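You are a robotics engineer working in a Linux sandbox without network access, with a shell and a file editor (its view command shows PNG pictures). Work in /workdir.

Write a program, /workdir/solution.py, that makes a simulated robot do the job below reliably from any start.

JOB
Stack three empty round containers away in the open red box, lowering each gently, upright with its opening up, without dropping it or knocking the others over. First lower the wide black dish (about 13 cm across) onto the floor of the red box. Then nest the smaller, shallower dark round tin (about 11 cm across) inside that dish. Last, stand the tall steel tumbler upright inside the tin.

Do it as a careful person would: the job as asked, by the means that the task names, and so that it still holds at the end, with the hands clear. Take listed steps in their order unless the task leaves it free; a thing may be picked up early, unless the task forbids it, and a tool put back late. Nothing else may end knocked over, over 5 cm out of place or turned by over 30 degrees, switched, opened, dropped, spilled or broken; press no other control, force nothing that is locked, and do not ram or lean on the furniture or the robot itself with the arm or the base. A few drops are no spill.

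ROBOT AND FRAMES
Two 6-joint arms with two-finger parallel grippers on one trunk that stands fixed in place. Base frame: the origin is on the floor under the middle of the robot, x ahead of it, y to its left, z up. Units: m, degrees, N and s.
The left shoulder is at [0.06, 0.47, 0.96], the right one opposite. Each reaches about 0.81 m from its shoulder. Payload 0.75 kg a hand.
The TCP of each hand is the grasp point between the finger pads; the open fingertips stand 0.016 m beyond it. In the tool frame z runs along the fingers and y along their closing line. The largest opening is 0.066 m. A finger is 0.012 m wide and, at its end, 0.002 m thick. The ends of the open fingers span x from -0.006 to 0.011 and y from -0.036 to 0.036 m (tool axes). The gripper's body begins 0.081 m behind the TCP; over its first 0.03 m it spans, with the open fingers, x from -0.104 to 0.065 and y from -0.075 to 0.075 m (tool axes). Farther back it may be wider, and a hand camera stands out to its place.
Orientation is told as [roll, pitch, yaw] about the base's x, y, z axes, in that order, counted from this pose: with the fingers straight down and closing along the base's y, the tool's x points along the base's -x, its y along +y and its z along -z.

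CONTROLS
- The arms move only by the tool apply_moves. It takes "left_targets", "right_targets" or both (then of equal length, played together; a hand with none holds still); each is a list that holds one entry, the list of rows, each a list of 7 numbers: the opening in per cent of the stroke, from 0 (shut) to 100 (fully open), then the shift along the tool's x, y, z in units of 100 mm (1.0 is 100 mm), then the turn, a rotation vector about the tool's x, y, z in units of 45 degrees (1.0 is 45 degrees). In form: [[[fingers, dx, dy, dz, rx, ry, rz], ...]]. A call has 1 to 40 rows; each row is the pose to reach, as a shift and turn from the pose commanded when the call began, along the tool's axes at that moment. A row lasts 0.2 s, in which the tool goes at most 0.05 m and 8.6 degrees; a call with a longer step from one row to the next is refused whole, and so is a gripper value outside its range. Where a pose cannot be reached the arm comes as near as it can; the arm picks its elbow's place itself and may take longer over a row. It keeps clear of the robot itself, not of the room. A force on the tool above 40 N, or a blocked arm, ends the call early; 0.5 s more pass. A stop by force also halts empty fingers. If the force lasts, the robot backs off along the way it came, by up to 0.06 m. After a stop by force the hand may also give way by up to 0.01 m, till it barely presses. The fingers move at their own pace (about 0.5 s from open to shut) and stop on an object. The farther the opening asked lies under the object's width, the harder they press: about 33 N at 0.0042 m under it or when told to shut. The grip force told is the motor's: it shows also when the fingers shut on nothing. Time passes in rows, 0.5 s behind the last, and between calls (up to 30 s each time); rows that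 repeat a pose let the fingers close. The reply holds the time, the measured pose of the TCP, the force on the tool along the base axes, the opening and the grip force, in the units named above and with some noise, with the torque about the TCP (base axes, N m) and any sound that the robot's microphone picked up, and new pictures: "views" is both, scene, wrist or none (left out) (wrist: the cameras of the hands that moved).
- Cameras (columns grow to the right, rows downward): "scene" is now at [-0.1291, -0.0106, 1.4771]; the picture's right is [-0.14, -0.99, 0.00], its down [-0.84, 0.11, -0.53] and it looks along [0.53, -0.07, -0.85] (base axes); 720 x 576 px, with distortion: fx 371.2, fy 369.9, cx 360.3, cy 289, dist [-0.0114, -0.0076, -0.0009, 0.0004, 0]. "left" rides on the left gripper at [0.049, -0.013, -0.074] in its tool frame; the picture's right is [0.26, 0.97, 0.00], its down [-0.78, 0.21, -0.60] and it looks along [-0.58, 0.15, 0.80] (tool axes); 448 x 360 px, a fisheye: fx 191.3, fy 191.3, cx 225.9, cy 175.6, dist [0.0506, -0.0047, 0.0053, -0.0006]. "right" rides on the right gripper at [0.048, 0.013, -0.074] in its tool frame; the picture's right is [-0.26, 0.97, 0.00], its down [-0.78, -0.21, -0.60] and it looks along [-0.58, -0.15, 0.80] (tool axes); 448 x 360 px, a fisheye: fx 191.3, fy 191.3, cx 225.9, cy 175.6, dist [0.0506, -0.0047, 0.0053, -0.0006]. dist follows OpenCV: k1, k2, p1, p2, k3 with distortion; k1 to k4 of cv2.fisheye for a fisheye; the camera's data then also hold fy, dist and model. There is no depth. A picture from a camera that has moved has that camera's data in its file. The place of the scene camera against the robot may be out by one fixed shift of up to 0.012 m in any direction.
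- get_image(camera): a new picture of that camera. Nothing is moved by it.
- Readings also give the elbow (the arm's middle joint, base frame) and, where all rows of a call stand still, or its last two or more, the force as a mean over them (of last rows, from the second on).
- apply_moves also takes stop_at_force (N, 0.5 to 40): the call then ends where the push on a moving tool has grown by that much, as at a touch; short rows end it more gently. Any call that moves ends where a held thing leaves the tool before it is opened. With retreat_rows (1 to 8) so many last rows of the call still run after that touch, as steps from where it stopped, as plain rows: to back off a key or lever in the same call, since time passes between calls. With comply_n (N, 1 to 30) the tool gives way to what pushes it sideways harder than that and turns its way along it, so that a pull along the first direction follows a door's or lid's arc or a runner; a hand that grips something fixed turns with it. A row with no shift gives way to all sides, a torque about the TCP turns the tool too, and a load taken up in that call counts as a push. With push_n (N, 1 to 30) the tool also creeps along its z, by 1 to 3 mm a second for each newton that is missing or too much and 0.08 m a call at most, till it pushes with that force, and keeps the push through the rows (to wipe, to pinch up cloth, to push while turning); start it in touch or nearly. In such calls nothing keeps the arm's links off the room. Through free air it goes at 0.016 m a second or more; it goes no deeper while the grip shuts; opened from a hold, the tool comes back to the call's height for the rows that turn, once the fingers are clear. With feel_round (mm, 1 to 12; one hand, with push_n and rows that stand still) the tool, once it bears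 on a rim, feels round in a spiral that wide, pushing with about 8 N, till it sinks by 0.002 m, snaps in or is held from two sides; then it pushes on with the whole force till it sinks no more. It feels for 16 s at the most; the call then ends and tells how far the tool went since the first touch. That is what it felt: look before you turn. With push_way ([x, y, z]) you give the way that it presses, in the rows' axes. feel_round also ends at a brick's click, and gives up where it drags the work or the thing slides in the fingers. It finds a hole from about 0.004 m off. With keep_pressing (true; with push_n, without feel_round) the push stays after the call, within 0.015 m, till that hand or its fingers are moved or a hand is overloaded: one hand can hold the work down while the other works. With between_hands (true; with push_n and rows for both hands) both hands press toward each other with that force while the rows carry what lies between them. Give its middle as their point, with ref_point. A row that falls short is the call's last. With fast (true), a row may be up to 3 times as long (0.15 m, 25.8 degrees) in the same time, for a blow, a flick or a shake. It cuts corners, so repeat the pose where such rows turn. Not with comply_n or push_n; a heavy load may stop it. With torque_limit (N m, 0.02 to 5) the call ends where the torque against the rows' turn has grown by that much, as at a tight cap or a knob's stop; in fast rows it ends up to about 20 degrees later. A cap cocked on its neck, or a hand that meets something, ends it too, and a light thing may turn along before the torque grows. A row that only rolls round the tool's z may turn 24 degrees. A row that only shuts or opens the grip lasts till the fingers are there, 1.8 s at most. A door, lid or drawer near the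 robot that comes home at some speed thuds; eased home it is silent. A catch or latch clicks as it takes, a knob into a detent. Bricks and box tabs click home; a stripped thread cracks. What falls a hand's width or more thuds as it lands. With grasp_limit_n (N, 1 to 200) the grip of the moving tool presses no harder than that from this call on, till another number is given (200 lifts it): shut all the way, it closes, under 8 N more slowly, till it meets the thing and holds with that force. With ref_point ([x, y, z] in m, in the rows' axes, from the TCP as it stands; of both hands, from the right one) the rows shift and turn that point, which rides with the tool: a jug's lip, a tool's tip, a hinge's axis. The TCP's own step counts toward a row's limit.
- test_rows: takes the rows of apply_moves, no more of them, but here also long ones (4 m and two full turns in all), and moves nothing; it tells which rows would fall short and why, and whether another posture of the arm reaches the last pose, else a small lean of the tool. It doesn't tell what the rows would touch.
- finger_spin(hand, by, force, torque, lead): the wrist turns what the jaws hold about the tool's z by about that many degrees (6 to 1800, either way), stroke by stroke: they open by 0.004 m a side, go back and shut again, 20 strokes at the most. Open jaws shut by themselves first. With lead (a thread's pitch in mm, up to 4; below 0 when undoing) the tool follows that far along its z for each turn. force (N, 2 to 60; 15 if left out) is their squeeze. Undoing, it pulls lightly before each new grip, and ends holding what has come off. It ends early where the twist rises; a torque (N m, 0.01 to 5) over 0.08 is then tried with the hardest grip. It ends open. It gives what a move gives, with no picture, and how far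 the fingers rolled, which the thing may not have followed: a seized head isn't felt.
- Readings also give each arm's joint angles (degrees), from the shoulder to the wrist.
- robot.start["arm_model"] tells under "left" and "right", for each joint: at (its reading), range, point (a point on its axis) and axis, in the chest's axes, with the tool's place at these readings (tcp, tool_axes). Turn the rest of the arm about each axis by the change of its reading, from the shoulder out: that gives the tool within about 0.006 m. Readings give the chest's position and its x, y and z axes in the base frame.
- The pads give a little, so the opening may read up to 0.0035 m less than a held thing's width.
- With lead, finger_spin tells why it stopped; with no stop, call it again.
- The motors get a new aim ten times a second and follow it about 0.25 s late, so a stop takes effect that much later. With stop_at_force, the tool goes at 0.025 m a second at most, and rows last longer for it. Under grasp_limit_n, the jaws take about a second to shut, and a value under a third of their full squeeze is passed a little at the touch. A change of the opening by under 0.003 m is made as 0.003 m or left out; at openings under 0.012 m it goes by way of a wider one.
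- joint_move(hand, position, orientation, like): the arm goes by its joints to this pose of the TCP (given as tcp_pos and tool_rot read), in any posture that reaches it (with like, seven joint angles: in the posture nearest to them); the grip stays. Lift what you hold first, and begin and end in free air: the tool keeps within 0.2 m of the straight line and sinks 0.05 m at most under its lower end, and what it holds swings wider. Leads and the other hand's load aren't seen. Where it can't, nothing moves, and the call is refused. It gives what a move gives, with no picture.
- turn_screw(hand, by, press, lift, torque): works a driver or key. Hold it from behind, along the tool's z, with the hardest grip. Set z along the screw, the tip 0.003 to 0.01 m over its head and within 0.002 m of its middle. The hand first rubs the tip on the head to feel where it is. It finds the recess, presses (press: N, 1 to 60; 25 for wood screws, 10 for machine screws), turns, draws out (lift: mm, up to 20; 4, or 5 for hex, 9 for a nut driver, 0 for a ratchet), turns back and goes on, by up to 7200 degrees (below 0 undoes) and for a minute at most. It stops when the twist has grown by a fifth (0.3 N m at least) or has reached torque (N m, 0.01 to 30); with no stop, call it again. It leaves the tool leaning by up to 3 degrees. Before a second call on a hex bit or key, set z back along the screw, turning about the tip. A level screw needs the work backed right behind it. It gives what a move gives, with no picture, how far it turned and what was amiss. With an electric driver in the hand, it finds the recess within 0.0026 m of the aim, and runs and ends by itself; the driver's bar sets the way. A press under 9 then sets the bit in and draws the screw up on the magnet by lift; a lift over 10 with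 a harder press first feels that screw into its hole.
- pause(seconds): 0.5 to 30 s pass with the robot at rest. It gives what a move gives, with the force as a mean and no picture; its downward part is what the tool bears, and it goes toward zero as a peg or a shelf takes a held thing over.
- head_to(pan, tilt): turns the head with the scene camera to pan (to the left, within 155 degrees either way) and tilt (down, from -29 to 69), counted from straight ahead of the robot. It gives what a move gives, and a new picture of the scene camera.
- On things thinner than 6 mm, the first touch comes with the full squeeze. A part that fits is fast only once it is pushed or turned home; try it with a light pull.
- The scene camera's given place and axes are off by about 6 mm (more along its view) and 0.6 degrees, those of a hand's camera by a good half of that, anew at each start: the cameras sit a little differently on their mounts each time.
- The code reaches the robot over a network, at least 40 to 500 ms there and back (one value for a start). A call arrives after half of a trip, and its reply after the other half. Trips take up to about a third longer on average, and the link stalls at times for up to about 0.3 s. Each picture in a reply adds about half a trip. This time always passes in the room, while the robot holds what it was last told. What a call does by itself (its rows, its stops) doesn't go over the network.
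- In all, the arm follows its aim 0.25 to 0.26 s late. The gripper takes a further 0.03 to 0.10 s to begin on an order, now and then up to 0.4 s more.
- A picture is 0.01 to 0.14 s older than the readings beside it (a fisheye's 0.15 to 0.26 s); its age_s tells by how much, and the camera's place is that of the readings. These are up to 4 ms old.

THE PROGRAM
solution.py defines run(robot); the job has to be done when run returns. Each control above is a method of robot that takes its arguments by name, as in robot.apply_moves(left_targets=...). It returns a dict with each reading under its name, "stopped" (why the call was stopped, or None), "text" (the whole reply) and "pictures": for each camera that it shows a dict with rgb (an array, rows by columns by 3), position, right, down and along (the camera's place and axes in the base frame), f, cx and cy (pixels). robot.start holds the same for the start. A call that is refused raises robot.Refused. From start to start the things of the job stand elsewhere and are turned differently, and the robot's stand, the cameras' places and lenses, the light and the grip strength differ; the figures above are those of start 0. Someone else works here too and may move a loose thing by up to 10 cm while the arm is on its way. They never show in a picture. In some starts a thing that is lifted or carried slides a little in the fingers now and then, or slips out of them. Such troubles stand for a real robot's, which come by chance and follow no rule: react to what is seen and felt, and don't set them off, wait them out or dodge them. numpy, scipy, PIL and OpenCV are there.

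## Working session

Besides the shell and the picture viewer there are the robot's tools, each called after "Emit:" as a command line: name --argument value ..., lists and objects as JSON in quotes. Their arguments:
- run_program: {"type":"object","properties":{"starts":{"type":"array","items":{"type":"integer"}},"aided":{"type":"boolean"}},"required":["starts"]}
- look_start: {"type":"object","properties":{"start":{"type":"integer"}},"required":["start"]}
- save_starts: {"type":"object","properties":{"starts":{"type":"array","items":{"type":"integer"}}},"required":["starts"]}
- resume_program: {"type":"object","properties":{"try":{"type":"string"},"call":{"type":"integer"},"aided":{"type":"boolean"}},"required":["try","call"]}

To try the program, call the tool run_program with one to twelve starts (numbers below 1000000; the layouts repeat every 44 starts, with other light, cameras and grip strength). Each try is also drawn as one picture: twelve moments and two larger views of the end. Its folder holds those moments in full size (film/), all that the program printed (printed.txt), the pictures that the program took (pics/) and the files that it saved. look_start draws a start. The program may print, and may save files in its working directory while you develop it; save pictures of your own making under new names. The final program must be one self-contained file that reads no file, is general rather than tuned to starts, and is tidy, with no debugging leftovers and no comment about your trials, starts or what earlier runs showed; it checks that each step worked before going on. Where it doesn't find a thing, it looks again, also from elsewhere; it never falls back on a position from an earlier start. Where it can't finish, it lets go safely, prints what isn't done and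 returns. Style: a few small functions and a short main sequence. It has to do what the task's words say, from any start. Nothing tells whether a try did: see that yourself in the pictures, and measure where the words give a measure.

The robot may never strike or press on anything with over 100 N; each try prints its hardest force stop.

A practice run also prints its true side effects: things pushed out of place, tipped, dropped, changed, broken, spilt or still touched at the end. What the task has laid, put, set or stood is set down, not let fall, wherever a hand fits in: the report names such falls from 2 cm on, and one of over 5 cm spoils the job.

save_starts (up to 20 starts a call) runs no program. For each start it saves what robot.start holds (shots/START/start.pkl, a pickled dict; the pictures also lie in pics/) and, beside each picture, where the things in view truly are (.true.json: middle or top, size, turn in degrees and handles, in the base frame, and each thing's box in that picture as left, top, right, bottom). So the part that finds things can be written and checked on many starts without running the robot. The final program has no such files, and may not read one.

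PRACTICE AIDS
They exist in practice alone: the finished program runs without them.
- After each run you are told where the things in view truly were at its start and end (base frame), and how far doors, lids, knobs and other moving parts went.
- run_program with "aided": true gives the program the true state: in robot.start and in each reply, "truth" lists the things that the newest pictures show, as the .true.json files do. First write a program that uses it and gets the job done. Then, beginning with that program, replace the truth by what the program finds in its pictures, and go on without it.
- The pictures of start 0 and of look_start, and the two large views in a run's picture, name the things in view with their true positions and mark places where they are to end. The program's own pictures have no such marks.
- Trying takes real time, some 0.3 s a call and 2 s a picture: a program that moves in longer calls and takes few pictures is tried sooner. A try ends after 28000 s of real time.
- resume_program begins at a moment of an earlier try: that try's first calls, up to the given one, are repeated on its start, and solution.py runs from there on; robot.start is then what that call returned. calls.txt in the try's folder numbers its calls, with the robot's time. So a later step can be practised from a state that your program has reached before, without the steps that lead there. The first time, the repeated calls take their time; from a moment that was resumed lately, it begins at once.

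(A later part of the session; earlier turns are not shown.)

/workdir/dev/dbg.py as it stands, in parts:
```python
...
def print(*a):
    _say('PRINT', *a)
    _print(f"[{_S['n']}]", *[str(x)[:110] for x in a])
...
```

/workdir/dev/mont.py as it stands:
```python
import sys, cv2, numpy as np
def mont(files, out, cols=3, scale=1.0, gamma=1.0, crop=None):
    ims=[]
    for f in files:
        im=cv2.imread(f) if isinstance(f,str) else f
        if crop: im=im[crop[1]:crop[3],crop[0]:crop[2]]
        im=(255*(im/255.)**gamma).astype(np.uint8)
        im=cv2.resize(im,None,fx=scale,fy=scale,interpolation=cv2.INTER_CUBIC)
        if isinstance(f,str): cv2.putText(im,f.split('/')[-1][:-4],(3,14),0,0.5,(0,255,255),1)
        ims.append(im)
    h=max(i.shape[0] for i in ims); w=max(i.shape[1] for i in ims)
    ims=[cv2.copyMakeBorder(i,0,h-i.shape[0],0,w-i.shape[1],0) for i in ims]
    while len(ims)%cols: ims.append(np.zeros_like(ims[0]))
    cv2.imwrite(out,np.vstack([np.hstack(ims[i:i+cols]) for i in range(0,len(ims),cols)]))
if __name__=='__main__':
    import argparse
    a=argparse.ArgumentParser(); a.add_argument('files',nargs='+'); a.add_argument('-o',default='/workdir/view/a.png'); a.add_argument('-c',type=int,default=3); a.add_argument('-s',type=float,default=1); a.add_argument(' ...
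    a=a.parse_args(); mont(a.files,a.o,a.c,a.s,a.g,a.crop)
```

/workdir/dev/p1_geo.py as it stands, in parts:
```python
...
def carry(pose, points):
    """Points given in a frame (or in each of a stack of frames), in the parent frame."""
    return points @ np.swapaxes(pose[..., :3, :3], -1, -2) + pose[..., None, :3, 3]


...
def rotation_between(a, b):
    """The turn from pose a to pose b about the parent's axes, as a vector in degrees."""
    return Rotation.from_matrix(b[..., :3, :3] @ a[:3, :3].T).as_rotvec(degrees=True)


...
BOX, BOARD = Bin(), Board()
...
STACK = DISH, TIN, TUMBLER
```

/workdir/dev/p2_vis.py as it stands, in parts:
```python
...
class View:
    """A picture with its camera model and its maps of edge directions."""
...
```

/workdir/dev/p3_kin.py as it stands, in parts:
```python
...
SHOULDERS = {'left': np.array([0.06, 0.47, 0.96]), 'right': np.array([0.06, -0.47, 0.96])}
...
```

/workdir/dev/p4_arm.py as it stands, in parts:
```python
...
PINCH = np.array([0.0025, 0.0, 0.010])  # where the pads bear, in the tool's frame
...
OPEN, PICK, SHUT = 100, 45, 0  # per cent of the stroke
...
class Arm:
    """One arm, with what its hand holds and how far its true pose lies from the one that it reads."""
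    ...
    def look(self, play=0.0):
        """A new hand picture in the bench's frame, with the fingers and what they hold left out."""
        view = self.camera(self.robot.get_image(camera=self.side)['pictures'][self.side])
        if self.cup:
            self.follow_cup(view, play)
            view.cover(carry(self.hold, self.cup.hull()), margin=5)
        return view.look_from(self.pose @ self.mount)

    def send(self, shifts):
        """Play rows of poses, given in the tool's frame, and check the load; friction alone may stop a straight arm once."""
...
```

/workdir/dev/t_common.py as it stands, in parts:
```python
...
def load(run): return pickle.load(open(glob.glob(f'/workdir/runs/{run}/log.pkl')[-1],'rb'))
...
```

```bash
cd /workdir/dev; cat p6_plan.py p7_main.py dbg.py
```

```text
# ---------------------------------------------------------------- choosing grips and ways

HOPELESS = 60.0
FINGER_ROOM = np.array([0.002, 0, 0])  # the tin goes in off centre and dipped, to leave room for the outer finger


def excess(value, limit, scale):
    return (np.maximum(value - limit, 0) / scale) ** 4


def grips_of(cup):
    """Tool poses in the cup's frame that pinch its wall squarely on the +x side, and their costs."""
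    flip, tilt, depth = grid((0, 180), np.arange(-35, 36, 5), cup.depths).T
    rotation = turn('ZXY', np.column_stack([0 * tilt - 90, 0 * tilt - cup.flare, tilt])) @ DOWN @ turn('z', flip[:, None])
    along = np.column_stack([0 * depth - PINCH[0], 0 * depth, depth - 0.016])
    rim = np.column_stack([0 * depth + cup.rim - 0.0007, -0.6 * depth * rotation[:, 1, 2], 0 * depth + cup.height])
    return frame(rim, rotation) @ frame(along), 0.5 * (tilt / 20) ** 2 + 0.5 * (depth < cup.depths[0])


def grip_of(arm):
    """The grip in which the hand truly holds its cup, turned to the cup's +x side."""
    grip = np.linalg.inv(arm.hold)
    x, y, _ = carry(grip, PINCH[None])[0]
    return frame(rotation=turn('z', -np.degrees(np.arctan2(y, x)))) @ grip


def strain(arm, poses, lift):
    """The cost of poses that take the arm to its limits, there or at the height of travel."""
    low = arm.corrected(poses, -1)
    cost = excess(stretch_of(low, arm.side), 0.565, 0.025) + excess(stretch_of(raised(low, lift), arm.side), 0.58, 0.035)
    near = cost < HOPELESS
    if near.any():
        *_, pitch, spin = joints_of(low[near], arm.side).T
        cost[near] += excess(abs(pitch - 70), 38, 10) + excess(abs(spin), 145, 15)
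    return cost


def crowding(bench, cup, poses, seat, picking):
    """The cost of poses that bring the gripper near other things, low over the bench behind the cup, or back to a mishap."""
    points = carry(poses, gripper_points(STROKE * (PICK if picking else cup.release) / 100))
    behind = np.hypot(points[..., 0], points[..., 1]) - np.hypot(*seat[:2, 3]) - cup.rim
    cost = excess(np.minimum(behind, TRAVEL - points[..., 2]).max(1), 0.005, 0.025) * (not bench.in_box(seat))
    for thing, pose in bench.others(cup):
        if thing is BOX and bench.in_box(seat):
            cost += 2 * excess(-BOX.inside(carry(np.linalg.inv(pose), points)).min(1), -0.016, 0.012)
        elif (picking or thing not in bench.stacked) and gap_between(pose, seat)[0] < 0.35:
            room = 0.05 if thing is BOARD else 0.024
            cost += 2 * excess(-distance_to(thing, pose, points).min(1), -room, room / 2)
    for pose in bench.mishaps:
        offsets = np.column_stack([(poses - pose)[:, :2, 3] / 0.04, rotation_between(pose, poses) / 30])
        cost += 3 * np.exp(-(offsets ** 2).sum(1))
    return cost


def best_stances(bench, arms, cup, grips, seat, picking=False):
    """For each arm and grip, the cost and pose of the best stance: the hand's side, and how far the cup's far side dips."""
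    nesting = cup is TIN and bench.in_box(seat) and not picking
    pivot = np.array([cup.rim, 0, cup.height] if picking else [cup.foot, 0, 0])
    side, dip = grid(np.arange(0, 360, 5 if bench.in_box(seat) else 15), (5, 8, 11) if nesting else (0, 5, 10)).T
    stances = frame(rotation=turn('z', side[:, None])) @ frame(pivot - nesting * FINGER_ROOM, turn('y', -dip[:, None])) @ frame(-pivot)
    poses = (seat @ stances @ grips[:, None]).reshape(-1, 4, 4)
    cost = np.array([strain(arm, poses, TRAVEL - seat[2, 3]) for arm in arms])
    near = (cost < HOPELESS).any(0)
    cost[:, near] += crowding(bench, cup, poses[near], seat, picking)
    cost = cost.reshape(len(arms), len(grips), -1) + ((dip - dip.min()) / 8) ** 2
    return cost.min(2), poses.reshape(len(grips), -1, 4, 4)[np.arange(len(grips)), cost.argmin(2)]


def seats_for(bench, arms, cup):
    """Where the cup may end, each place with what it costs to bring the next cup there."""
    if cup is not DISH:
        return [(bench.seat_on_stack(), 0)]
    grips, awkward = grips_of(TIN)
    seats = [(bench.seat_on_stack() @ frame((x, 0, 0)), abs(x) * 10) for x in (-0.024, -0.012, 0, 0.012, 0.024, 0.032)]
    return [(seat, cost + (best_stances(bench, arms, TIN, grips, raised(seat, DISH.floor[1]))[0] + awkward).min())
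            for seat, cost in seats]


def free_spots(bench, cup):
    """Places along the table's front where the cup can stand for a moment."""
    spots = grid(bench.edge + cup.foot + np.arange(0.012, 0.2, 0.025), np.arange(-0.32, 0.321, 0.02), [TABLE])
    for thing, pose in bench.others(cup):
        spots = spots[distance_to(thing, pose, spots) > cup.rim + 0.022]
    return frame(spots)


def toll_for(bench, cup):
    """The cost of setting a cup down on the way and taking it anew; it grows with every time."""
    return 3.0 * 1.5 ** bench.set_downs[cup]


def handovers(bench, arms, cup, direct, toll):
    """The free spots, the cost of going on from each, and for each arm and grip the cost of the best way by one."""
    (grips, awkward), spots = grips_of(cup), free_spots(bench, cup)
    costs = np.array([best_stances(bench, arms, cup, grips, spot)[0] for spot in spots]).reshape(-1, *direct.shape)
    by_spot = np.inf
    for _ in range(3):
        onward = toll + (costs + awkward + np.minimum(direct, by_spot)).min((1, 2))
        by_spot = (costs + onward[:, None, None]).min(0, initial=np.inf)
    return spots, onward, by_spot


def direct_costs(bench, arms, cup, seats):
    """For each arm and grip, the cost of taking the cup to its end in one go."""
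    return np.min([best_stances(bench, arms, cup, grips_of(cup)[0], seat)[0] + cost for seat, cost in seats], 0)


def plan_pick(bench, arms, cup):
    """The arm, its grip and its pose that start the cheapest way."""
    (grips, awkward), seats, toll = grips_of(cup), seats_for(bench, arms, cup), toll_for(bench, cup)
    cost, poses = best_stances(bench, arms, cup, grips, bench.poses[cup], picking=True)
    onward = direct_costs(bench, arms, cup, seats)
    if (cost + awkward + onward).min() > toll + onward.min():
        onward = np.minimum(onward, handovers(bench, arms, cup, onward, toll)[2])
    total = cost + awkward + onward
    which, grip = np.unravel_index(total.argmin(), total.shape)
    if cost[which, grip] > HOPELESS / 2:
        raise Mishap(f'neither hand can take the {cup.name} where it stands')
    return arms[which], grips[grip], poses[which, grip]


def plan_place(bench, arms, arm):
    """The seat to which the hand takes its cup next, and the pose there: at the end, or on the way."""
    seats, toll = seats_for(bench, arms, arm.cup), toll_for(bench, arm.cup)
    direct = direct_costs(bench, arms, arm.cup, seats)
    best = best_seat(bench, arm, seats)
    if best[0] > toll + direct.min():
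        spots, onward, _ = handovers(bench, arms, arm.cup, direct, toll)
        best = best_seat(bench, arm, [*seats, *zip(spots, onward)])
    return best[1:]


def best_seat(bench, arm, seats):
    options = []
    for seat, onward in seats:
        cost, pose = best_stances(bench, [arm], arm.cup, grip_of(arm)[None], seat)
        options.append((cost[0, 0] + onward, seat, pose[0, 0]))
    return min(options, key=lambda option: option[0])


# ---------------------------------------------------------------- the steps

def hover(bench, arm, thing):
    """Bring an empty hand over a thing, or as near as it comes with ease."""
    way = (bench.poses[thing][:3, 3] - SHOULDERS[arm.side]) * (1, 1, 0)
    place = bench.poses[thing][:3, 3] + 0.22 * UP - way * max(0, 1 - 0.62 / np.linalg.norm(way))
    yaw = np.degrees(np.arctan2(*(bench.poses[thing][1::-1, 0] if thing is BOX else way[1::-1])))
    arm.look()
    arm.go(frame(place, turn('z', yaw % 180 - 90) @ DOWN), tolerance=0.01)
    bench.check_unmoved(arm)


def distance(bench, arm, thing):
    return np.linalg.norm(bench.poses[thing][:3, 3] - SHOULDERS[arm.side])


def take_bearings(bench, arms):
    """Let each hand look at a tall thing near it, the hand that is nearer to the box at the box."""
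    bench.survey()
    nearer, farther = sorted(arms, key=lambda arm: distance(bench, arm, BOX))
    hover(bench, nearer, BOX)
    bench.settle_front(nearer)
    bench.sight(nearer, [BOX], 0.032)
    nearer.park()
    mark = min({BOX, TUMBLER} & set(bench.poses), key=lambda thing: distance(bench, farther, thing))
    hover(bench, farther, mark)
    bench.sight(farther, [mark], 0.032)
    return True


def pick(bench, arm, cup, grip, pose):
    """Pinch the cup's wall and lift it to the height of travel."""
    arm.go(raised(arm.above(pose), 0.02), tolerance=0.008)
    arm.set_grip(PICK)
    bench.check_unmoved(arm)
    bench.sight(arm, [cup], 0.024)
    arm.go(raised(pose, 0.055), tolerance=0.005, pace=0.015)
    bench.sight(arm, [cup], 0.012)
    if arm.lower(pose, 0) > 0.006:
        raise Mishap(f'the fingers met something over the {cup.name}')
    arm.set_grip(SHUT)
    if not 0.0007 < arm.width < 0.012:
        raise Mishap(f'the fingers did not get the wall of the {cup.name}')
    arm.cup, arm.hold = cup, np.linalg.inv(grip)
    del bench.poses[cup]
    arm.step(raised(arm.pose, 0.025), pace=0.005)
    arm.look(play=0.008)
    arm.rise()
    arm.look()


def least_height(bench, arm, seat, pose):
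    """How far over its pose the hand has to stop so that the outer finger can't wedge between tin and dish."""
    height = -0.015
    if arm.cup is TIN and bench.in_box(seat):
        fingers = mirrored(finger_points(arm.width, count=45))
        points = carry(np.linalg.inv(bench.poses[DISH]) @ pose, fingers)
        height = max(height, (DISH.height - points[DISH.outside(points)[0] > -0.002, 2]).max())
    return height


def set_down(bench, arm, seat, pose):
    """Lower the held cup onto a seat until it is borne, and let go."""
    cup, goal = arm.cup, pose @ arm.hold
    marks = [BOX] if bench.in_box(seat) else []

    def sighted(things):
        bench.sight(arm, things, 0.008)
        if gap_between(pose @ arm.hold, goal)[1] > 10:
            raise Mishap(f'the {cup.name} has turned in the fingers')
        return goal @ np.linalg.inv(arm.hold)

    arm.go(arm.above(pose), tolerance=0.008)
    bench.check_unmoved(arm)
    if cup is TUMBLER:
        arm.plumb(bench.look_past(arm))
    for height in (0.115, 0.065):
        if arm.lower(sighted(marks), height) > height + 0.007:
            raise Mishap(f'the {cup.name} met something on the way down')
    target = sighted([])
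    height = least_height(bench, arm, seat, target)
    arm.lower(target, height, fine=max(height, 0) + 0.016)
    if (arm.pose @ arm.hold - seat)[2, 3] > 0.016:
        raise Mishap(f'the {cup.name} met something over its seat')
    bench.poses[cup] = seat
    bench.set_downs[cup] += 1
    let_go(arm, seat)


def let_go(arm, seat):
    """Open the fingers and rise, at first only a little; a cup that comes along goes back and is twisted free."""
    cup, place, arm.cup = arm.cup, arm.pose, None
    poses = frame(grid(*(place @ arm.hold)[:2, 3:], seat[2, 3] + np.arange(-0.012, 0.041, 0.002)))
    arm.set_grip(cup.release)
    for twist in (8, -8, 8):
        arm.go(raised(place, 0.03), tolerance=0.005, pace=0.005)
        fit = arm.look().find(cup, poses, (0.003, 0.003, 0.002, 3, 3, 1))
        if fit.score < 0.6 or top_of(cup, fit.pose)[2] < top_of(cup, seat)[2] + 0.02:
            break
        arm.lower(place, 0)
        arm.go(nudged(place, place[:3, 3], np.r_[0, 0, 0.004, 0, 0, twist]), tolerance=0.005, pace=0.005)
    arm.rise()
    arm.set_grip(OPEN)


def bring(bench, arms, cup):
    """Move a cup one leg of its way, starting from what is seen; tells whether it is stacked."""
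    arm = next((arm for arm in arms if arm.cup), None)
    bench.survey(held=arm and cup)
    if not arm and (cup not in bench.poses or bench.in_box(bench.poses[cup])):
        looker = min(arms, key=lambda arm: distance(bench, arm, BOX))
        hover(bench, looker, BOX)
        bench.inspect(bench.sight(looker, [BOX], 0.024), cup)
        if cup in bench.stacked:
            return True
        if cup not in bench.poses:
            raise Mishap(f'the {cup.name} is not in sight')
        looker.park()
    if not arm:
        arm, grip, pose = plan_pick(bench, arms, cup)
        pick(bench, arm, cup, grip, pose)
    set_down(bench, arm, *plan_place(bench, arms, arm))
    if bench.in_box(bench.poses[cup]):
        bench.inspect(bench.sight(arm, [BOX], 0.016), cup)
    return cup in bench.stacked


def free_hands(bench, arms):
    """Stand a cup that is still held on a free spot of the table."""
    for arm in arms:
        if arm.cup:
            bench.survey(held=arm.cup)
            set_down(bench, arm, *best_seat(bench, arm, [(spot, 0) for spot in free_spots(bench, arm.cup)])[1:])
            arm.park()
    return True


def persist(step, bench, arms, *cup):
    """Repeat a step until it is done, each time with both hands up and aside; tells whether it worked."""
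    bench.mishaps = []
    for _ in range(10):
        try:
            for arm in arms:
                arm.clear_away()
            if step(bench, arms, *cup):
                return True
        except (Mishap, bench.robot.Refused) as mishap:
            print(f'Starting afresh: {mishap}.')
            bench.mishaps += [arm.pose for arm in arms]
    return False


def run(robot):
    bench, arms = Bench(robot), [Arm(robot, side) for side in SHOULDERS]
    if persist(take_bearings, bench, arms):
        for cup in STACK:
            if not persist(bring, bench, arms, cup):
                break
    persist(free_hands, bench, arms)
    missing = [cup.name for cup in STACK if cup not in bench.stacked]
    print('Not stacked: ' + ', '.join(missing) + '.' if missing else 'The dish, the tin and the tumbler are stacked in the box.')


# ======== practice harness
import pickle as _pk, time as _tm, traceback as _tb
_LOG, _S = [], {'truth': {}, 'n': 0, 'lines': []}
_NAMES = {'black parts dish': DISH, 'round tin': TIN, 'steel tumbler': TUMBLER, 'scrap box': BOX}
def _say(*a):
    _S['lines'].append(f"[{_S['n']}] " + ' '.join(np.array2string(x, precision=1, suppress_small=True, floatmode='fixed', max_line_width=200) if isinstance(x, np.ndarray) else f'{x:.2f}' if isinstance(x, float) else str(x) for x in a))
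class _Proxy:
    def __init__(s, r): s._r = r; s.start = r.start; s.Refused = r.Refused; _LOG.append(('start', dict(r.start)))
    def __getattr__(s, name):
        def call(**kw):
            _S['n'] += 1
            rep = getattr(s._r, name)(**kw); d = dict(rep); d.pop('text', None); d['kw'] = kw; d['n'] = _S['n']; _LOG.append((name, d))
            for t in rep.get('truth') or []:
                if t['name'] in _NAMES: _S['truth'][_NAMES[t['name']]] = dict(t, n=_S['n'])
            for k in rep:
                if 'reach' in k: _say('!!', k)
            if rep.get('stopped'): _say('!! stopped', rep['stopped'][:70]); _print(_S['n'], rep['stopped'][:70])
            return rep
        return call
def _wrap(owner, name, after=None, before=None):
    f = owner[name] if isinstance(owner, dict) else getattr(owner, name)
    def g(*a, **k):
        pre = before(*a, **k) if before else None
        out = f(*a, **k)
        if after: after(out, pre, *a, **k)
        return out
    owner.__setitem__(name, g) if isinstance(owner, dict) else setattr(owner, name, g)
def _tilt(p): return float(np.degrees(np.arccos(np.clip(p[2, 2], -1, 1))))
def _rel(arm):
    T, b = _S['truth'], _S.get('bench')
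    if arm.cup in T and BOX in T and T[arm.cup]['n'] == _S['n']:
        est = arm.pose @ arm.hold; c = carry(est, np.array([[0, 0, arm.cup.height / 2]]))[0] - b.poses[BOX][:3, 3]
        true = np.array(T[arm.cup]['centre']) - [*T[BOX]['centre'][:2], TABLE]
        return 'held true-est (box axes)', 1000 * (true - c) @ b.poses[BOX][:3, :3], 'tilt true', T[arm.cup]['tilt'], 'est', _tilt(est), 'w', arm.width * 1000
    return ()
def _find(out, pre, view, shape, *a, **k):
    if isinstance(shape, Fingers) or view.picture['model'] != 'fisheye': return
    _S['fit'] = out
    _LOG.append(('fit', dict(n=_S['n'], name=shape.name, pose=out.pose, score=out.score, found=out.count, cov=out.covariance, eye=view.eye, axes=view.axes, clear=np.packbits(view.clear > .5))))
_wrap(View, 'find', _find)
_wrap(Arm, 'correct', lambda o, pre, arm, thing, exp, fit: _say('  sight', arm.side[0], thing.name, fit.score, fit.count, 'seen', np.r_[1000 * (top_of(thing, fit.pose) - top_of(thing, exp)), rotation_between(exp, fit.pose)], 'err', arm.error * [1e3, 1e3, 1e3, 1, 1, 1], *_rel(arm)))
_wrap(Arm, 'look', lambda o, pre, arm: arm.cup and _say('  hold', _S['fit'].score, 'change', np.r_[1000 * (arm.hold - pre)[:3, 3], rotation_between(pre, arm.hold)], *_rel(arm)), lambda arm: arm.hold)
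_wrap(Arm, 'go', lambda o, pre, arm, t, **k: _say(' go', arm.side[0], 1000 * t[:3, 3], 'calls', _S['n'] - pre, 'off', np.r_[1000 * (arm.read - arm.aim(t))[:3, 3], rotation_between(arm.aim(t), arm.read)], 'lean', float(gap_between(arm.aim(t), arm.corrected(t, -1))[1])), lambda *a, **k: _S['n'])
_wrap(Arm, 'lower', lambda o, pre, arm, t, h, **k: _say(' lower to', h * 1000., 'got', float(o * 1000), 'calls', _S['n'] - pre, 'off', 1000 * (arm.pose - t)[:2, 3], 'w', arm.width * 1000, 'tau', float(arm.torque[1]), *_rel(arm)), lambda *a, **k: _S['n'])
_wrap(Arm, 'step', lambda o, pre, arm, t, *a, **k: _LOG.append(('step', dict(n=_S['n'], side=arm.side, before=pre, aim=arm.aim(t), read=arm.read, torque=arm.torque, idle=IDLE, width=arm.width))), lambda arm, *a, **k: arm.read)
_wrap(Arm, 'set_grip', lambda o, pre, arm, g, *a: _say(' grip', g, 'w', arm.width * 1000, 'moved', 1000 * (arm.read - pre)[:3, 3]), lambda arm, *a: arm.read)
def _sv(o, pre, b, *a, **k):
    _S['bench'] = b
    _say('SURVEY', *[x for t, p in b.poses.items() for x in (t.name, 1000 * p[:2, 3], *(['off', 1000 * (p[:2, 3] - _S['truth'][t]['centre'][:2])] if t in _S['truth'] else []))], 'yaw', float(np.degrees(np.arctan2(*b.poses[BOX][1::-1, 0]))), 'edge', float(b.edge))
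_wrap(Bench, 'survey', _sv)
_wrap(Bench, 'settle_front', lambda o, pre, b, arm: _say('front', float(np.degrees(np.arctan2(*b.poses[BOX][1::-1, 0]))), 'true', (_S['truth'][BOX]['yaw'] + 90) % 360 - 180 if BOX in _S['truth'] else '?'))
def _desc(b, arm, cup, pose):
    P = carry(np.linalg.inv(b.poses[BOX]) @ pose, gripper_points(.013))
    return arm.side, cup.name, 1000 * pose[:3, 3], 'tooltilt', _tilt(-pose), 'stretch', float(1000 * stretch_of(arm.corrected(pose, -1), arm.side)), 'cl', float(1000 * BOX.inside(P).min()), 'q', joints_of(pose[None], arm.side)[0].round()
_wrap(globals(), 'plan_pick', lambda o, pre, b, arms, cup, *a: _say('PICK', *_desc(b, o[0], cup, o[2]), 'cpu', _tm.process_time() - pre), lambda *a: _tm.process_time())
_wrap(globals(), 'plan_place', lambda o, pre, b, arms, arm, *a: _say('PLACE', 'BOX' if b.in_box(o[0]) else 'table', 1000 * (np.linalg.inv(b.poses[BOX]) @ o[0])[:3, 3], *_desc(b, arm, arm.cup, o[1]), 'dip', _tilt(o[1] @ arm.hold)))
def _chk(o, pre, b, view, cup):
    T = _S['truth']; B = np.linalg.inv(b.poses[BOX])
    for f in [f for t, f in _LOG if t == 'fit' and f['n'] == _S['n'] and f['name'] == cup.name]:
        _say('CHECK', cup.name, cup in b.stacked, f['score'], int(f['found']), 'top in box', 1000 * (top_of(cup, B @ f['pose']) - [0, 0, cup.height]), 'tilt', _tilt(f['pose']), *(('true', 1000 * (np.array(T[cup]['centre']) - [*T[BOX]['centre'][:2], TABLE + cup.height / 2]) @ b.poses[BOX][:3, :3], T[cup]['tilt']) if cup in T else ()))
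_wrap(Bench, 'inspect', _chk)
def _lg(o, pre, arm, seat):
    cup, stands, n = pre
    _say('LEFT', cup.name, *[x for t, f in _LOG if t == 'fit' and f['n'] > n for x in (f['score'], float(1000 * (top_of(cup, f['pose']) - top_of(cup, stands))[2]))])
_wrap(globals(), 'let_go', _lg, lambda arm, seat: (arm.cup, seat, _S['n']))
_print = print
def print(*a):
    _say('PRINT', *a)
    _print(f"[{_S['n']}]", *[str(x)[:110] for x in a])
_run = run
def run(robot):
    try: _run(_Proxy(robot))
    except Exception: _say(_tb.format_exc()); _print(_tb.format_exc()[-600:])
    finally:
        _pk.dump(_LOG, open('log.pkl', 'wb')); open('trace.txt', 'w').write('\n'.join(_S['lines']) + '\n')
```

```bash
cd /workdir/dev; cat events.py shadow.py summ.py show.py calls.py mock.py t13.py t_common.py replay.py; ls ../runs | tr '\n' ' '; ls ../runs/016_start30
```

```text
# events.py run... : extract what the estimator was given, for shadow.py
from replay import *
import sys,os
for d in sorted(sum((glob.glob(f'/workdir/runs/{a}') for a in sys.argv[1:]),[])):
    if os.path.exists(d+'/ev.pkl'): continue
    G,rb=prepare(d.split('/')[-1]); E=[]; st={'in':0,'cup':{}}
    def state(arm):
        if st['cup'].get(arm.side) is not arm.cup: E.append(('cup',arm.side,arm.cup and arm.cup.name,arm.hold)); st['cup'][arm.side]=arm.cup
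    def wrap(cls,name,kind):
        f=getattr(cls,name)
        def g(self,*a,**k):
            arm=a[0] if kind in('sight','watch') else self; state(arm)
            if kind=='look' and st['in']: return f(self,*a,**k)
            extra=([t.name for t in a[1]],a[2],{t.name:p for t,p in self.poses.items()}) if kind=='sight' else ()
            E.append((kind,arm.side,rb.n+1,arm.grip,*extra)); st['in']+=kind=='sight'
            try: return f(self,*a,**k)
            finally: st['in']-=kind=='sight'
        setattr(cls,name,g)
    wrap(G['Bench'],'check_unmoved','watch'); wrap(G['Arm'],'send','send'); wrap(G['Arm'],'look','look'); wrap(G['Bench'],'sight','sight')
    play(G,rb); pickle.dump(E,open(d+'/ev.pkl','wb')); print(d,len(E),rb.n,flush=True)
# shadow.py 'runs glob' 'setup code' [v] : the present estimator on logged pictures, against the truth
from t_common import *
import os
SH={s.name:s for s in (BOX,*STACK)}; NM={v:k for k,v in NAMES.items()}
import t_common; exec(sys.argv[2],vars(t_common)); verbose=len(sys.argv)>3
PLUMB='noplumb' not in sys.argv[2]; fresh=False; rows=[]; tilts={c:[] for c in STACK}; slid=[]; low=[]
for d in sorted(sum((glob.glob(f'/workdir/runs/{a}') for a in sys.argv[1].split()),[])):
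    if not os.path.exists(d+'/ev.pkl'): continue
    L=pickle.load(open(d+'/log.pkl','rb')); R={r['n']:r for t,r in L if 'kw' in r}
    class Rb:
        start=L[0][1]
        def get_image(s,**k): return R[s.n]
        apply_moves=get_image
    rb=Rb(); arms={h:Arm(rb,h) for h in SHOULDERS}; b=Bench(rb); b.alarm=lambda t:low.append((d[14:],rb.n,'alarm',t.name)); last=None
    for e in pickle.load(open(d+'/ev.pkl','rb')):
        a=arms[e[1]]
        if e[0]=='cup':
            a.cup=SH.get(e[2]); a.hold=e[3]; fresh=True
            if last: rows.append(last); last=None
            continue
        if e[2] not in R: break
        rb.n,a.grip=e[2:4]; g0=a.hold
        try:
            if e[0]=='send': a.send(np.eye(4)[None]); continue
            elif e[0]=='look': a.look(play=.008*fresh) if a.cup or a.grip==OPEN else None; fresh=fresh and not a.cup
            elif e[0]=='watch':
                if a.cup is TUMBLER and PLUMB: a.plumb(b.look_past(a)); g0=a.hold
                continue
            else: b.poses={SH[k]:p for k,p in e[6].items()}; b.stacked=[c for c in STACK if c in b.poses and b.in_box(b.poses[c])]; b.sight(a,[SH[k] for k in e[4]],e[5])
        except Mishap as m: low.append((d[14:],rb.n,str(m)[-14:]))
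        if a.cup:
            if gap_between(a.hold,g0)[1]>3: slid.append((d[14:],rb.n))
            T={NAMES[t['name']]:t for t in R[rb.n]['truth'] if t['name'] in NAMES}
            if a.cup in T:
                est=a.pose@a.hold; te=np.degrees(np.arccos(min(1,est[2,2]))); tilts[a.cup].append(te-T[a.cup]['tilt'])
                if e[0]=='sight' and BOX in T and b.in_box(frame([*est[:2,3],.76])):
                    err=1000*(np.array(T[a.cup]['centre'])-[*T[BOX]['centre'][:2],TABLE]-carry(est,np.array([[0,0,a.cup.height/2]]))[0]+b.poses[BOX][:3,3])@b.poses[BOX][:3,:3]
                    last=(d[14:],rb.n,a.cup,*err,te,T[a.cup]['tilt'])
print(sys.argv[2][:100])
for c in STACK:
    A=np.array([r[3:] for r in rows if r[2] is c]); t=np.array(tilts[c])
    print(f' {c.name:8}{len(A)} rms',np.sqrt((A[:,:3]**2).mean(0)),'mean',A[:,:3].mean(0),'max',abs(A[:,:3]).max(0),'tilt rms %.1f max %.1f'%(np.sqrt((t**2).mean()),abs(t).max()))
print(' slid',slid,'low',low)
if verbose:
    for r in rows: print(r[0],r[1],r[2].name,np.array(r[3:]))
import sys,glob,re,pickle,numpy as np
for d in sorted(sum((glob.glob(f'/workdir/runs/{a}') for a in sys.argv[1:]),[])):
    T=open(d+'/trace.txt').read().split('\n'); out=[]; last=None; pl=''
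    for l in T:
        n=l.split(']')[0][1:]
        m=re.search(r'axes\) \[(.*?)\] tilt true (\d+) est ([\d.]+)',l)
        if m: last='(%s t%s/%.0f)'%(','.join('%.0f'%float(x) for x in m[1].split()),m[2],float(m[3]))
        if 'PICK' in l: w=l.split(); out.append(f'\n  [{n}]{w[2][0]}.{w[3]}')
        if 'PLACE' in l: out.append(('B cl%.0f'%float(re.search(r'cl (\S+)',l)[1]) if 'BOX' in l else 'T')+' s%.0f'%float(re.search(r'stretch (\S+)',l)[1]))
        m=re.search(r'lower to (\S+) got (\S+).* w (\S+) tau (\S+)',l)
        if m and float(m[1])<60 and float(m[3])<20: out.append(f'{last} z{float(m[2]):.0f} tau{float(m[4]):.0f}')
        if 'LEFT' in l: out.append('L'+'/'.join(x.rstrip('0') for x in l.split()[3:]))
        if 'CHECK' in l: w=l.split(); out.append(f'C{w[3][0]}{w[4]}')
        if ('PRINT Start' in l or '!! left' in l or '!! right' in l or 'Traceback' in l) and len(out)<40: out.append(f'<{n}:'+l.split(':',1)[-1][:40]+'>')
    print(d.split('/')[-1],*out)
    L=pickle.load(open(d+'/log.pkl','rb')); p=None; mv=[]
    for t,r in L:
        for x in r.get('truth') or []:
            if x['name']=='scrap box':
                c=np.r_[1000*np.array(x['centre']),x['yaw'],x['tilt']]
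                if p is not None and abs(c-p).max()>2.5: mv.append(f"[{n0}-{r['n']}] {(c-p).round().astype(int).tolist()}")
                p=c; n0=r.get('n',0)
    if mv: print('  BOX MOVED',*mv)
# show.py run n1 n2 ... : the wrist/scene pictures of these calls with the fits drawn in
from t_common import *
L=load(sys.argv[1]); ns=list(map(int,sys.argv[2:])); ims=[]; SH={s.name:s for s in (BOX,*STACK)}
for t,r in L:
    if t in('get_image','head_to') and r['n'] in ns:
        p=list(r['pictures'].values())[0]; v=View(p); im=(255*(p['rgb'][...,::-1]/255.)**.7).astype(np.uint8); sc=1.5 if p['model']=='fisheye' else .93
        im=cv2.resize(im,None,fx=sc,fy=sc,interpolation=cv2.INTER_CUBIC); txt=str(r['n'])
        for t2,f in L:
            if t2=='fit' and f['n']==r['n']:
                v.eye,v.axes=f['eye'],f['axes']; v.clear=np.unpackbits(f['clear'])[:v.clear.size].reshape(v.clear.shape).astype(np.float32)
                e=v.seen_edges(SH[f['name']],f['pose']); txt+=f" {f['name']} {f['score']:.2f}"
                if len(e):
                    for u in v.trace(f['pose'],e)[0]: cv2.circle(im,tuple(int(round(x*16)) for x in (u+.5)*sc-.5),18,(0,255,0) if f['name']=='red box' else (255,255,0),-1,cv2.LINE_AA,4)
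        cv2.putText(im,txt,(3,16),0,.55,(0,255,255),1); ims.append(im)
mont(ims,'/workdir/view/a.png',min(3,len(ims)))
from t_common import *
L=load(sys.argv[1]); a,b=int(sys.argv[2]),int(sys.argv[3])
for t,r in L:
    if t=='apply_moves' and a<=r['n']<=b:
        k=list(r['kw'])[0]; h=k.split('_')[0]; P=tool(r,h); q=joints_of(P[None],h)[0]; rows=np.array(r['kw'][k][0])
        print(r['n'],h[0],'pos',1000*P[:3,3],'q',q[:5],'tau',joint_torques(links_of(q,h),r[h+'_force'],r[h+'_ft_torque'])[[1,2,4]],'w %.1f'%(1000*r[h+'_grip_width']),'cmd',100*P[:3,:3]@rows[-1,1:4],len(rows),r.get('sound') or '')
# a crude stand-in for the robot, only to catch coding errors before a real try
from t_common import *
L=load('008_start103'); start=L[0][1]; sv=[r for t,r in L if t=='survey'][0]
class R:
    Refused=Exception
    def __init__(s):
        s.start=start; s.T={h:tool(start,h) for h in SHOULDERS}; s.w={h:.066 for h in SHOULDERS}; s.n=0
    def rep(s):
        d={'stopped':None}
        for h,T in s.T.items(): d.update({h+'_tcp_pos':T[:3,3].tolist(),h+'_tool_rot':Rotation.from_matrix(T[:3,:3]@DOWN).as_euler('xyz',degrees=True).tolist(),h+'_force':[0,0,0],h+'_ft_torque':[0,0,0],h+'_grip_width':s.w[h]})
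        return d
    def apply_moves(s,**k):
        (key,(rows,)),=k.items(); h=key[:-8]; rows=np.array(rows); s.n+=1; assert len(rows)<=40
        P=frame(rows[:,1:4]/10,Rotation.from_rotvec(rows[:,4:]*45,degrees=True).as_matrix())
        for a,b in zip([np.eye(4),*P],P):
            d,t=gap_between(a,b); assert d<.05 and t<8.6,(d,t)
        s.T[h]=s.T[h]@P[-1]; s.w[h]=max(.002,rows[-1,0]*.00066); return s.rep()
    def head_to(s,**k): return {'pictures':sv['pictures']}
    def get_image(s,camera):
        if camera=='scene': return {'pictures':sv['pictures']}
        p=dict(start['pictures'][camera]); C=s.T[camera]@np.linalg.inv(tool(start,camera))@camera_of(p)
        p.update(position=C[:3,3],right=C[:3,0],down=C[:3,1],along=C[:3,2]); return {'pictures':{camera:p}}
FRICTION[:]=0
f0=Bench.fit
def fit(b,v,t,r,**k): f=f0(b,v,t,r,**k); return Fit(b.poses[t],.9,100,np.eye(6)*1e-6)
Bench.fit=fit
r=R(); run(r); print(r.n)
from t_common import *
import json
R=[]
def go(s,pic,T):
    v=View(pic); P={}; row=[s]
    for sh in(BOX,DISH,TIN,TUMBLER):
        f=search_table(v,sh,list(P.items())); P[sh]=f.pose; d=diff(f.pose,T[sh]) if sh in T else np.full(6,99)
        if not (np.hypot(*d[:2])<32 and (sh is not BOX or abs((d[5]+90)%180-90)<3)): print(s,'BAD',sh.name,round(f.score,2),d)
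        elif sh is BOX and abs(d[5])>90: print(s,'flipped',end='; ')
        row+=[f.score]+([search_table(v,sh,list(P.items())).score] if sh is not BOX else [])
    R.append(row)
if sys.argv[1]=='a':
    for s in range(100,111):
        r=[r for t,r in load(f'008_start{s}') if t=='survey'][0]; go(s,r['pictures']['scene'],truth(r))
for s in range(0,17) if sys.argv[1]=='a' else range(17,44):
    r=pickle.load(open(f'/workdir/shots/{s}/start.pkl','rb'))
    go(s,r['pictures']['scene'],truth({'truth':json.load(open(f'/workdir/shots/{s}/pics/000_scene.true.json'))['things']}))
R=np.array(R); print()
for j,nm in enumerate(['box','dish','dish2nd','tin','tin2nd','tum','tum2nd']):
    o=np.argsort(R[:,j+1]*(-1 if '2nd' in nm else 1))[:6]; print(nm,[(int(R[i,0]),float(round(R[i,j+1],2))) for i in o])
import pickle, time, sys, glob
for _f in sorted(glob.glob('/workdir/dev/p[1-7]_*.py')): exec(compile(open(_f).read(),_f,'exec'))
from mont import mont
np.set_printoptions(linewidth=200,suppress=True,precision=1)
def load(run): return pickle.load(open(glob.glob(f'/workdir/runs/{run}/log.pkl')[-1],'rb'))
NAMES={'black parts dish':DISH,'round tin':TIN,'steel tumbler':TUMBLER,'scrap box':BOX}
def truth(r):
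    return {NAMES[t['name']]:frame([*t['centre'][:2],t['foot_top_z'][0]],turn('z',t['yaw']-90 if t['name']=='scrap box' else 0)) for t in r['truth'] if t['name'] in NAMES}
def draw(view,things,scale=2,others=()):
    im=(255*(view.picture['rgb'][...,::-1]/255.)**.7)
    im[...,0]+=40*(view.clear<.5)
    im=cv2.resize(np.clip(im,0,255).astype(np.uint8),None,fx=scale,fy=scale,interpolation=cv2.INTER_CUBIC)
    for sh,T in things:
        e=view.seen_edges(sh,T,others)
        if len(e):
            for u in view.trace(T,e)[0]: cv2.circle(im,tuple(int(round(v*16)) for v in (u+.5)*scale-.5),16,(0,255,0),-1,cv2.LINE_AA,4)
    return im
def diff(A,B,h=0):
    return np.r_[1000*(A[:3,3]+h*A[:3,2]-B[:3,3]-h*B[:3,2]),Rotation.from_matrix(A[:3,:3]@B[:3,:3].T).as_rotvec(degrees=True)]
def tool(r,c): return frame(r[c+'_tcp_pos'],turn('xyz',r[c+'_tool_rot'])@DOWN)
# replay(run, hooks): runs the run's own solution.py against its logged replies
import pickle, glob, numpy as np
class End(BaseException): pass
class Robot:
    class Refused(Exception): pass
    def __init__(s,L,upto): s.start=L[0][1]; s.calls=[(t,r) for t,r in L[1:] if 'kw' in r]; s.n=0; s.upto=upto
    def __getattr__(s,name):
        def call(**kw):
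            if s.n>=min(len(s.calls),s.upto): raise End
            t,r=s.calls[s.n]; s.n+=1; s.last=r
            assert t==name,(s.n,t,name)
            return r
        return call
def prepare(run,upto=10**9):
    d=glob.glob(f'/workdir/runs/{run}')[-1]; L=pickle.load(open(d+'/log.pkl','rb'))
    G={}; exec(compile(open(d+'/solution.py').read().split('# ======== practice')[0],'sol','exec'),G); G['print']=lambda *a:None
    return G,Robot(L,upto)
def play(G,robot):
    try: G['run'](robot)
    except End: pass
004_start0 005_start0 006_start0 007_start8 008_start100 008_start101 008_start102 008_start103 008_start104 008_start105 008_start106 008_start107 008_start108 008_start109 008_start110 009_start0 010_start3 011_start3 012_start0 012_start3 013_start0 013_start1 013_start2 013_start5 014_start12 014_start19 014_start2 014_start5 014_start6 014_start9 015_start10 015_start21 015_start22 015_start23 015_start28 015_start35 016_start21 016_start25 016_start30 016_start34 016_start36 016_start37 016_start4 016_start7 calls.txt
ev.pkl
film
film.png
log.pkl
pics
printed.txt
solution.py
trace.txt
```

```bash
cd /workdir/dev; cat > t34.py <<'EOF'
# first-look and later hold fits: kept vs slid scores
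from t_common import *
import os
SH={s.name:s for s in (BOX,*STACK)}
import t_common; exec(sys.argv[2] if len(sys.argv)>2 else '',vars(t_common))
F=[]
f0=View.find
def find(v,shape,*a,**k):
    o=f0(v,shape,*a,**k); F.append((shape,o)); return o
View.find=find
for d in sorted(sum((glob.glob(f'/workdir/runs/{a}') for a in sys.argv[1].split()),[])):
    if not os.path.exists(d+'/ev.pkl'): continue
    L=pickle.load(open(d+'/log.pkl','rb')); R={r['n']:r for t,r in L if 'kw' in r}
    class Rb:
        start=L[0][1]
        def get_image(s,**k): return R[s.n]
        apply_moves=get_image
    rb=Rb(); arms={h:Arm(rb,h) for h in SHOULDERS}; fresh=False; out=[]
    for e in pickle.load(open(d+'/ev.pkl','rb')):
        a=arms[e[1]]
        if e[0]=='cup':
            a.cup=SH.get(e[2]); a.hold=e[3]; fresh=True
            if a.cup: out.append('\n   '+a.cup.name)
            continue
        if e[2] not in R: break
        rb.n,a.grip=e[2:4]; g0=a.hold
        if e[0]=='send':
            try: a.send(np.eye(4)[None])
            except Mishap: pass
        elif e[0] in('look','sight') and (a.cup or a.grip==OPEN):
            F.clear(); a.look(play=.008*fresh)
            if a.cup:
                k,s=[f for sh,f in F if sh is a.cup]; ch=np.r_[1000*(carry(a.hold@np.linalg.inv(g0),PINCH[None])[0]-PINCH),rotation_between(g0,a.hold)]
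                out.append(f'{rb.n}:{k.score:.2f}/{s.score:.2f}'+(str(ch.round().astype(int).tolist()).replace(' ','') if fresh or abs(ch).max()>2 else '')); fresh=False
    print(d[14:],*out,flush=True)
EOF
OMP_NUM_THREADS=1 python t34.py '016_start30 016_start36 014_start5 015_start22'
```

```text
014_start5 
   dish 30:0.85/0.85[0,-1,6,0,0,0] 32:0.87/0.87 36:0.74/0.72 40:0.74/0.73 45:0.72/0.73 
   tin 84:0.86/0.88[0,2,-2,2,0,0] 86:0.88/0.89 89:0.70/0.76 93:0.75/0.75 98:0.73/0.74 
   tin 129:0.81/0.69[2,1,-2,0,0,0] 131:0.83/0.85 135:0.87/0.91 139:0.92/0.93 144:0.88/0.88 
   tumbler 175:0.69/0.67[-1,0,0,-2,-1,0] 177:0.70/0.73 180:0.75/0.76 183:0.71/0.73 188:0.70/0.71 
   tumbler 218:0.82/0.82[0,-1,4,-1,0,0] 220:0.88/0.89 223:0.88/0.88 226:0.84/0.86 231:0.82/0.83
015_start22 
   dish 43:0.89/0.85[6,-1,4,0,-1,0] 45:0.95/0.95 49:0.86/0.87 61:0.88/0.88 71:0.83/0.83 75:0.84/0.84 78:0.92/0.92 
   tin 111:0.78/0.76[-2,1,-1,1,0,0] 113:0.73/0.73 116:0.74/0.79 119:0.79/0.80 124:0.80/0.80 
   tin 156:0.85/0.82[-5,0,1,1,0,0] 158:0.86/0.88 161:0.77/0.77 164:0.82/0.83 170:0.80/0.80 
   tumbler 201:0.78/0.76[-6,0,8,-2,-1,0] 203:0.67/0.69 207:0.74/0.79 210:0.74/0.76 214:0.79/0.81
016_start30 
   dish 29:0.90/0.82[6,0,3,1,-1,0] 31:0.89/0.89 35:0.88/0.83 38:0.91/0.92 43:0.93/0.93 
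   tin 76:0.91/0.89[-6,1,3,3,0,0] 80:0.93/0.93 84:0.89/0.89 87:0.92/0.92 92:0.93/0.93 
   tumbler 124:0.93/0.92[2,-1,9,0,0,0] 126:0.94/0.97 130:0.92/0.53 133:0.88/0.92 137:0.91/0.63
016_start36 
   dish 30:0.79/0.78[2,0,5,1,-1,0] 32:0.87/0.88 36:0.77/0.76 39:0.84/0.85 43:0.92/0.91 
   tin 73:0.86/0.83[-5,1,-1,0,0,0] 75:0.81/0.83 78:0.86/0.89 81:0.87/0.93 86:0.87/0.92 
   tin 116:0.89/0.85[-4,-2,0,-2,0,0] 118:0.84/0.84 122:0.85/0.87 126:0.89/0.88 130:0.91/0.91 
   tumbler 162:0.71/0.81[6,0,7,2,3,0] 164:0.70/0.75 168:0.83/0.86 172:0.85/0.87 177:0.81/0.83 
   tumbler 213:0.85/0.84[4,-2,2,-1,0,0] 221:0.83/0.81 224:0.79/0.80 230:0.79/0.80 232:0.83/0.83 237:0.94/0.89
```

```bash
cd /workdir/dev; OMP_NUM_THREADS=1 python shadow.py '016*' 'pass' v | cut -c1-300 & OMP_NUM_THREADS=1 python shadow.py '014* 015*' 'pass' v | cut -c1-300 > /tmp/b.txt; wait; cat /tmp/b.txt
```

```text
pass
 dish    8 rms [2.  1.6 3.3] mean [ 0.6 -0.1 -0.6] max [3.4 2.8 7.6] tilt rms 2.0 max 4.0
 tin     8 rms [1.7 1.6 1.8] mean [ 0.4 -0.3 -1.3] max [3.9 4.  3.1] tilt rms 1.1 max 2.1
 tumbler 7 rms [3.2 1.5 2.5] mean [1.2 0.2 0.6] max [5.1 2.3 4.7] tilt rms 2.3 max 10.0
 slid [('016_start30', 76), ('016_start36', 162)] low [('016_start36', 214, 'e measured one'), ('016_start37', 165, 'e measured one'), ('016_start37', 167, 'e measured one'), ('016_start37', 169, 'e measured one'), ('016_start37', 174, 'e measured one'), ('016_start37', 175, 'e measured one'), ('016
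016_start21 47 dish [ 3.4 -2.8 -1.3  4.5  8. ]
016_start21 97 tin [ 1.8 -4.   0.2  4.1  5. ]
016_start21 186 tumbler [-4.  -1.   2.9  0.6  0. ]
016_start25 44 dish [ 0.9  0.1 -2.   5.1  8. ]
016_start25 189 tin [-1.4 -0.1 -0.2  2.4  4. ]
016_start25 236 tumbler [ 3.1 -1.8  4.7  9.6 10. ]
016_start30 43 dish [ 0.9 -0.1 -1.1  0.8  3. ]
016_start30 92 tin [-0.1  0.7 -1.5  3.7  5. ]
016_start30 137 tumbler [-1.5 -0.8  1.   6.   3. ]
016_start34 45 dish [-1.   0.5  2.6  2.2  3. ]
016_start34 93 tin [-1.   1.9 -3.1 10.9 12. ]
016_start34 138 tumbler [ 4.  -0.  -3.1  4.2  3. ]
016_start36 43 dish [-1.8  2.2  3.7  9.5 13. ]
016_start36 130 tin [ 0.9 -0.2  0.2  3.7  5. ]
016_start36 237 tumbler [-0.   2.1 -1.8  3.7  5. ]
016_start37 96 dish [-2.3  1.3  0.3  9.1 10. ]
016_start37 142 tin [ 3.9 -0.7 -2.4  4.9  7. ]
016_start4 68 dish [ 1.7  0.4 -7.6  1.   4. ]
016_start4 118 tin [ 0.2  0.3 -2.2  3.9  3. ]
016_start4 161 tumbler [5.1 2.3 0.2 1.9 1. ]
016_start7 53 dish [ 2.8 -2.4  0.7  2.   3. ]
016_start7 100 tin [-1.4  0.1 -1.3  2.1  3. ]
016_start7 189 tumbler [1.7 0.5 0.2 1.  1. ]
pass
 dish    11 rms [2.6 2.  2.6] mean [ 0.5 -0.7 -0. ] max [5.  3.4 6.1] tilt rms 2.2 max 4.6
 tin     11 rms [2.  4.4 1.2] mean [-0.1  0.6 -0.2] max [ 4.2 13.1  2.2] tilt rms 0.9 max 2.0
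 tumbler 11 rms [3.3 2.2 3.1] mean [ 0.1 -0.1  2.4] max [6.6 4.4 6.3] tilt rms 1.5 max 4.3
 slid [('014_start5', 223), ('015_start22', 207)] low [('014_start2', 26, 't see the dish'), ('015_start22', 24, 't see the dish')]
014_start12 50 dish [ 0.4  2.   3.2  8.3 11. ]
014_start12 93 tin [ 4.2  1.  -0.6  6.5  8. ]
014_start12 151 tumbler [-2.7  2.9  2.4  3.9  2. ]
014_start19 46 dish [-1.1 -2.3  2.5  7.4 11. ]
014_start19 113 tin [-2.5 -0.8 -1.  12.5 12. ]
014_start19 169 tumbler [1.7 1.  1.7 1.5 1. ]
014_start2 58 dish [ 2.6 -1.1  1.7  1.7  2. ]
014_start2 152 tin [1.4 1.7 0.8 4.9 4. ]
014_start2 238 tumbler [1.1 1.6 1.7 0.8 0. ]
014_start5 45 dish [ 3.9 -3.4  1.2  1.7  3. ]
014_start5 144 tin [-1.1 -4.1  1.6  5.4  5. ]
014_start5 231 tumbler [-3.5 -0.8  4.5  0.7  1. ]
014_start6 46 dish [ 0.4 -0.2 -0.4  4.6  9. ]
014_start6 103 tin [ 0.6 -2.7  0.4  4.5  5. ]
014_start6 189 tumbler [ 1.3 -4.4  1.4  1.4  0. ]
014_start9 43 dish [-0.5 -0.2 -1.4  1.9  5. ]
014_start9 116 tin [-0.5 13.1 -0.7  5.   3. ]
014_start9 255 tumbler [2.2 2.3 2.9 0.9 1. ]
015_start10 45 dish [ 3.2 -2.8 -0.8  1.1  2. ]
015_start10 97 tin [-3.2 -2.1  0.5  4.9  6. ]
015_start10 140 tumbler [ 5.5 -1.6  1.3  5.3  2. ]
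015_start22 78 dish [-5.   2.7 -2.6 10.  12. ]
015_start22 170 tin [ 0.6  1.2 -1.   4.6  5. ]
015_start22 214 tumbler [-1.6 -2.6 -1.3  0.   2. ]
015_start23 47 dish [-1.9 -0.3  2.6  9.6 12. ]
015_start23 96 tin [ 1.8  0.1 -2.2  4.4  5. ]
015_start23 140 tumbler [-6.6  2.   6.3  2.5  1. ]
015_start28 46 dish [ 0.6 -2.7 -6.1  2.8  1. ]
015_start28 91 tin [-2.1 -1.6  1.4 10.4 11. ]
015_start28 134 tumbler [0.3 0.1 1.9 2.9 2. ]
015_start35 47 dish [ 3.6  0.9 -0.4  0.6  2. ]
015_start35 93 tin [-0.7  0.6 -1.3  2.1  3. ]
015_start35 137 tumbler [ 3.5 -1.6  3.9  1.8  2. ]
```

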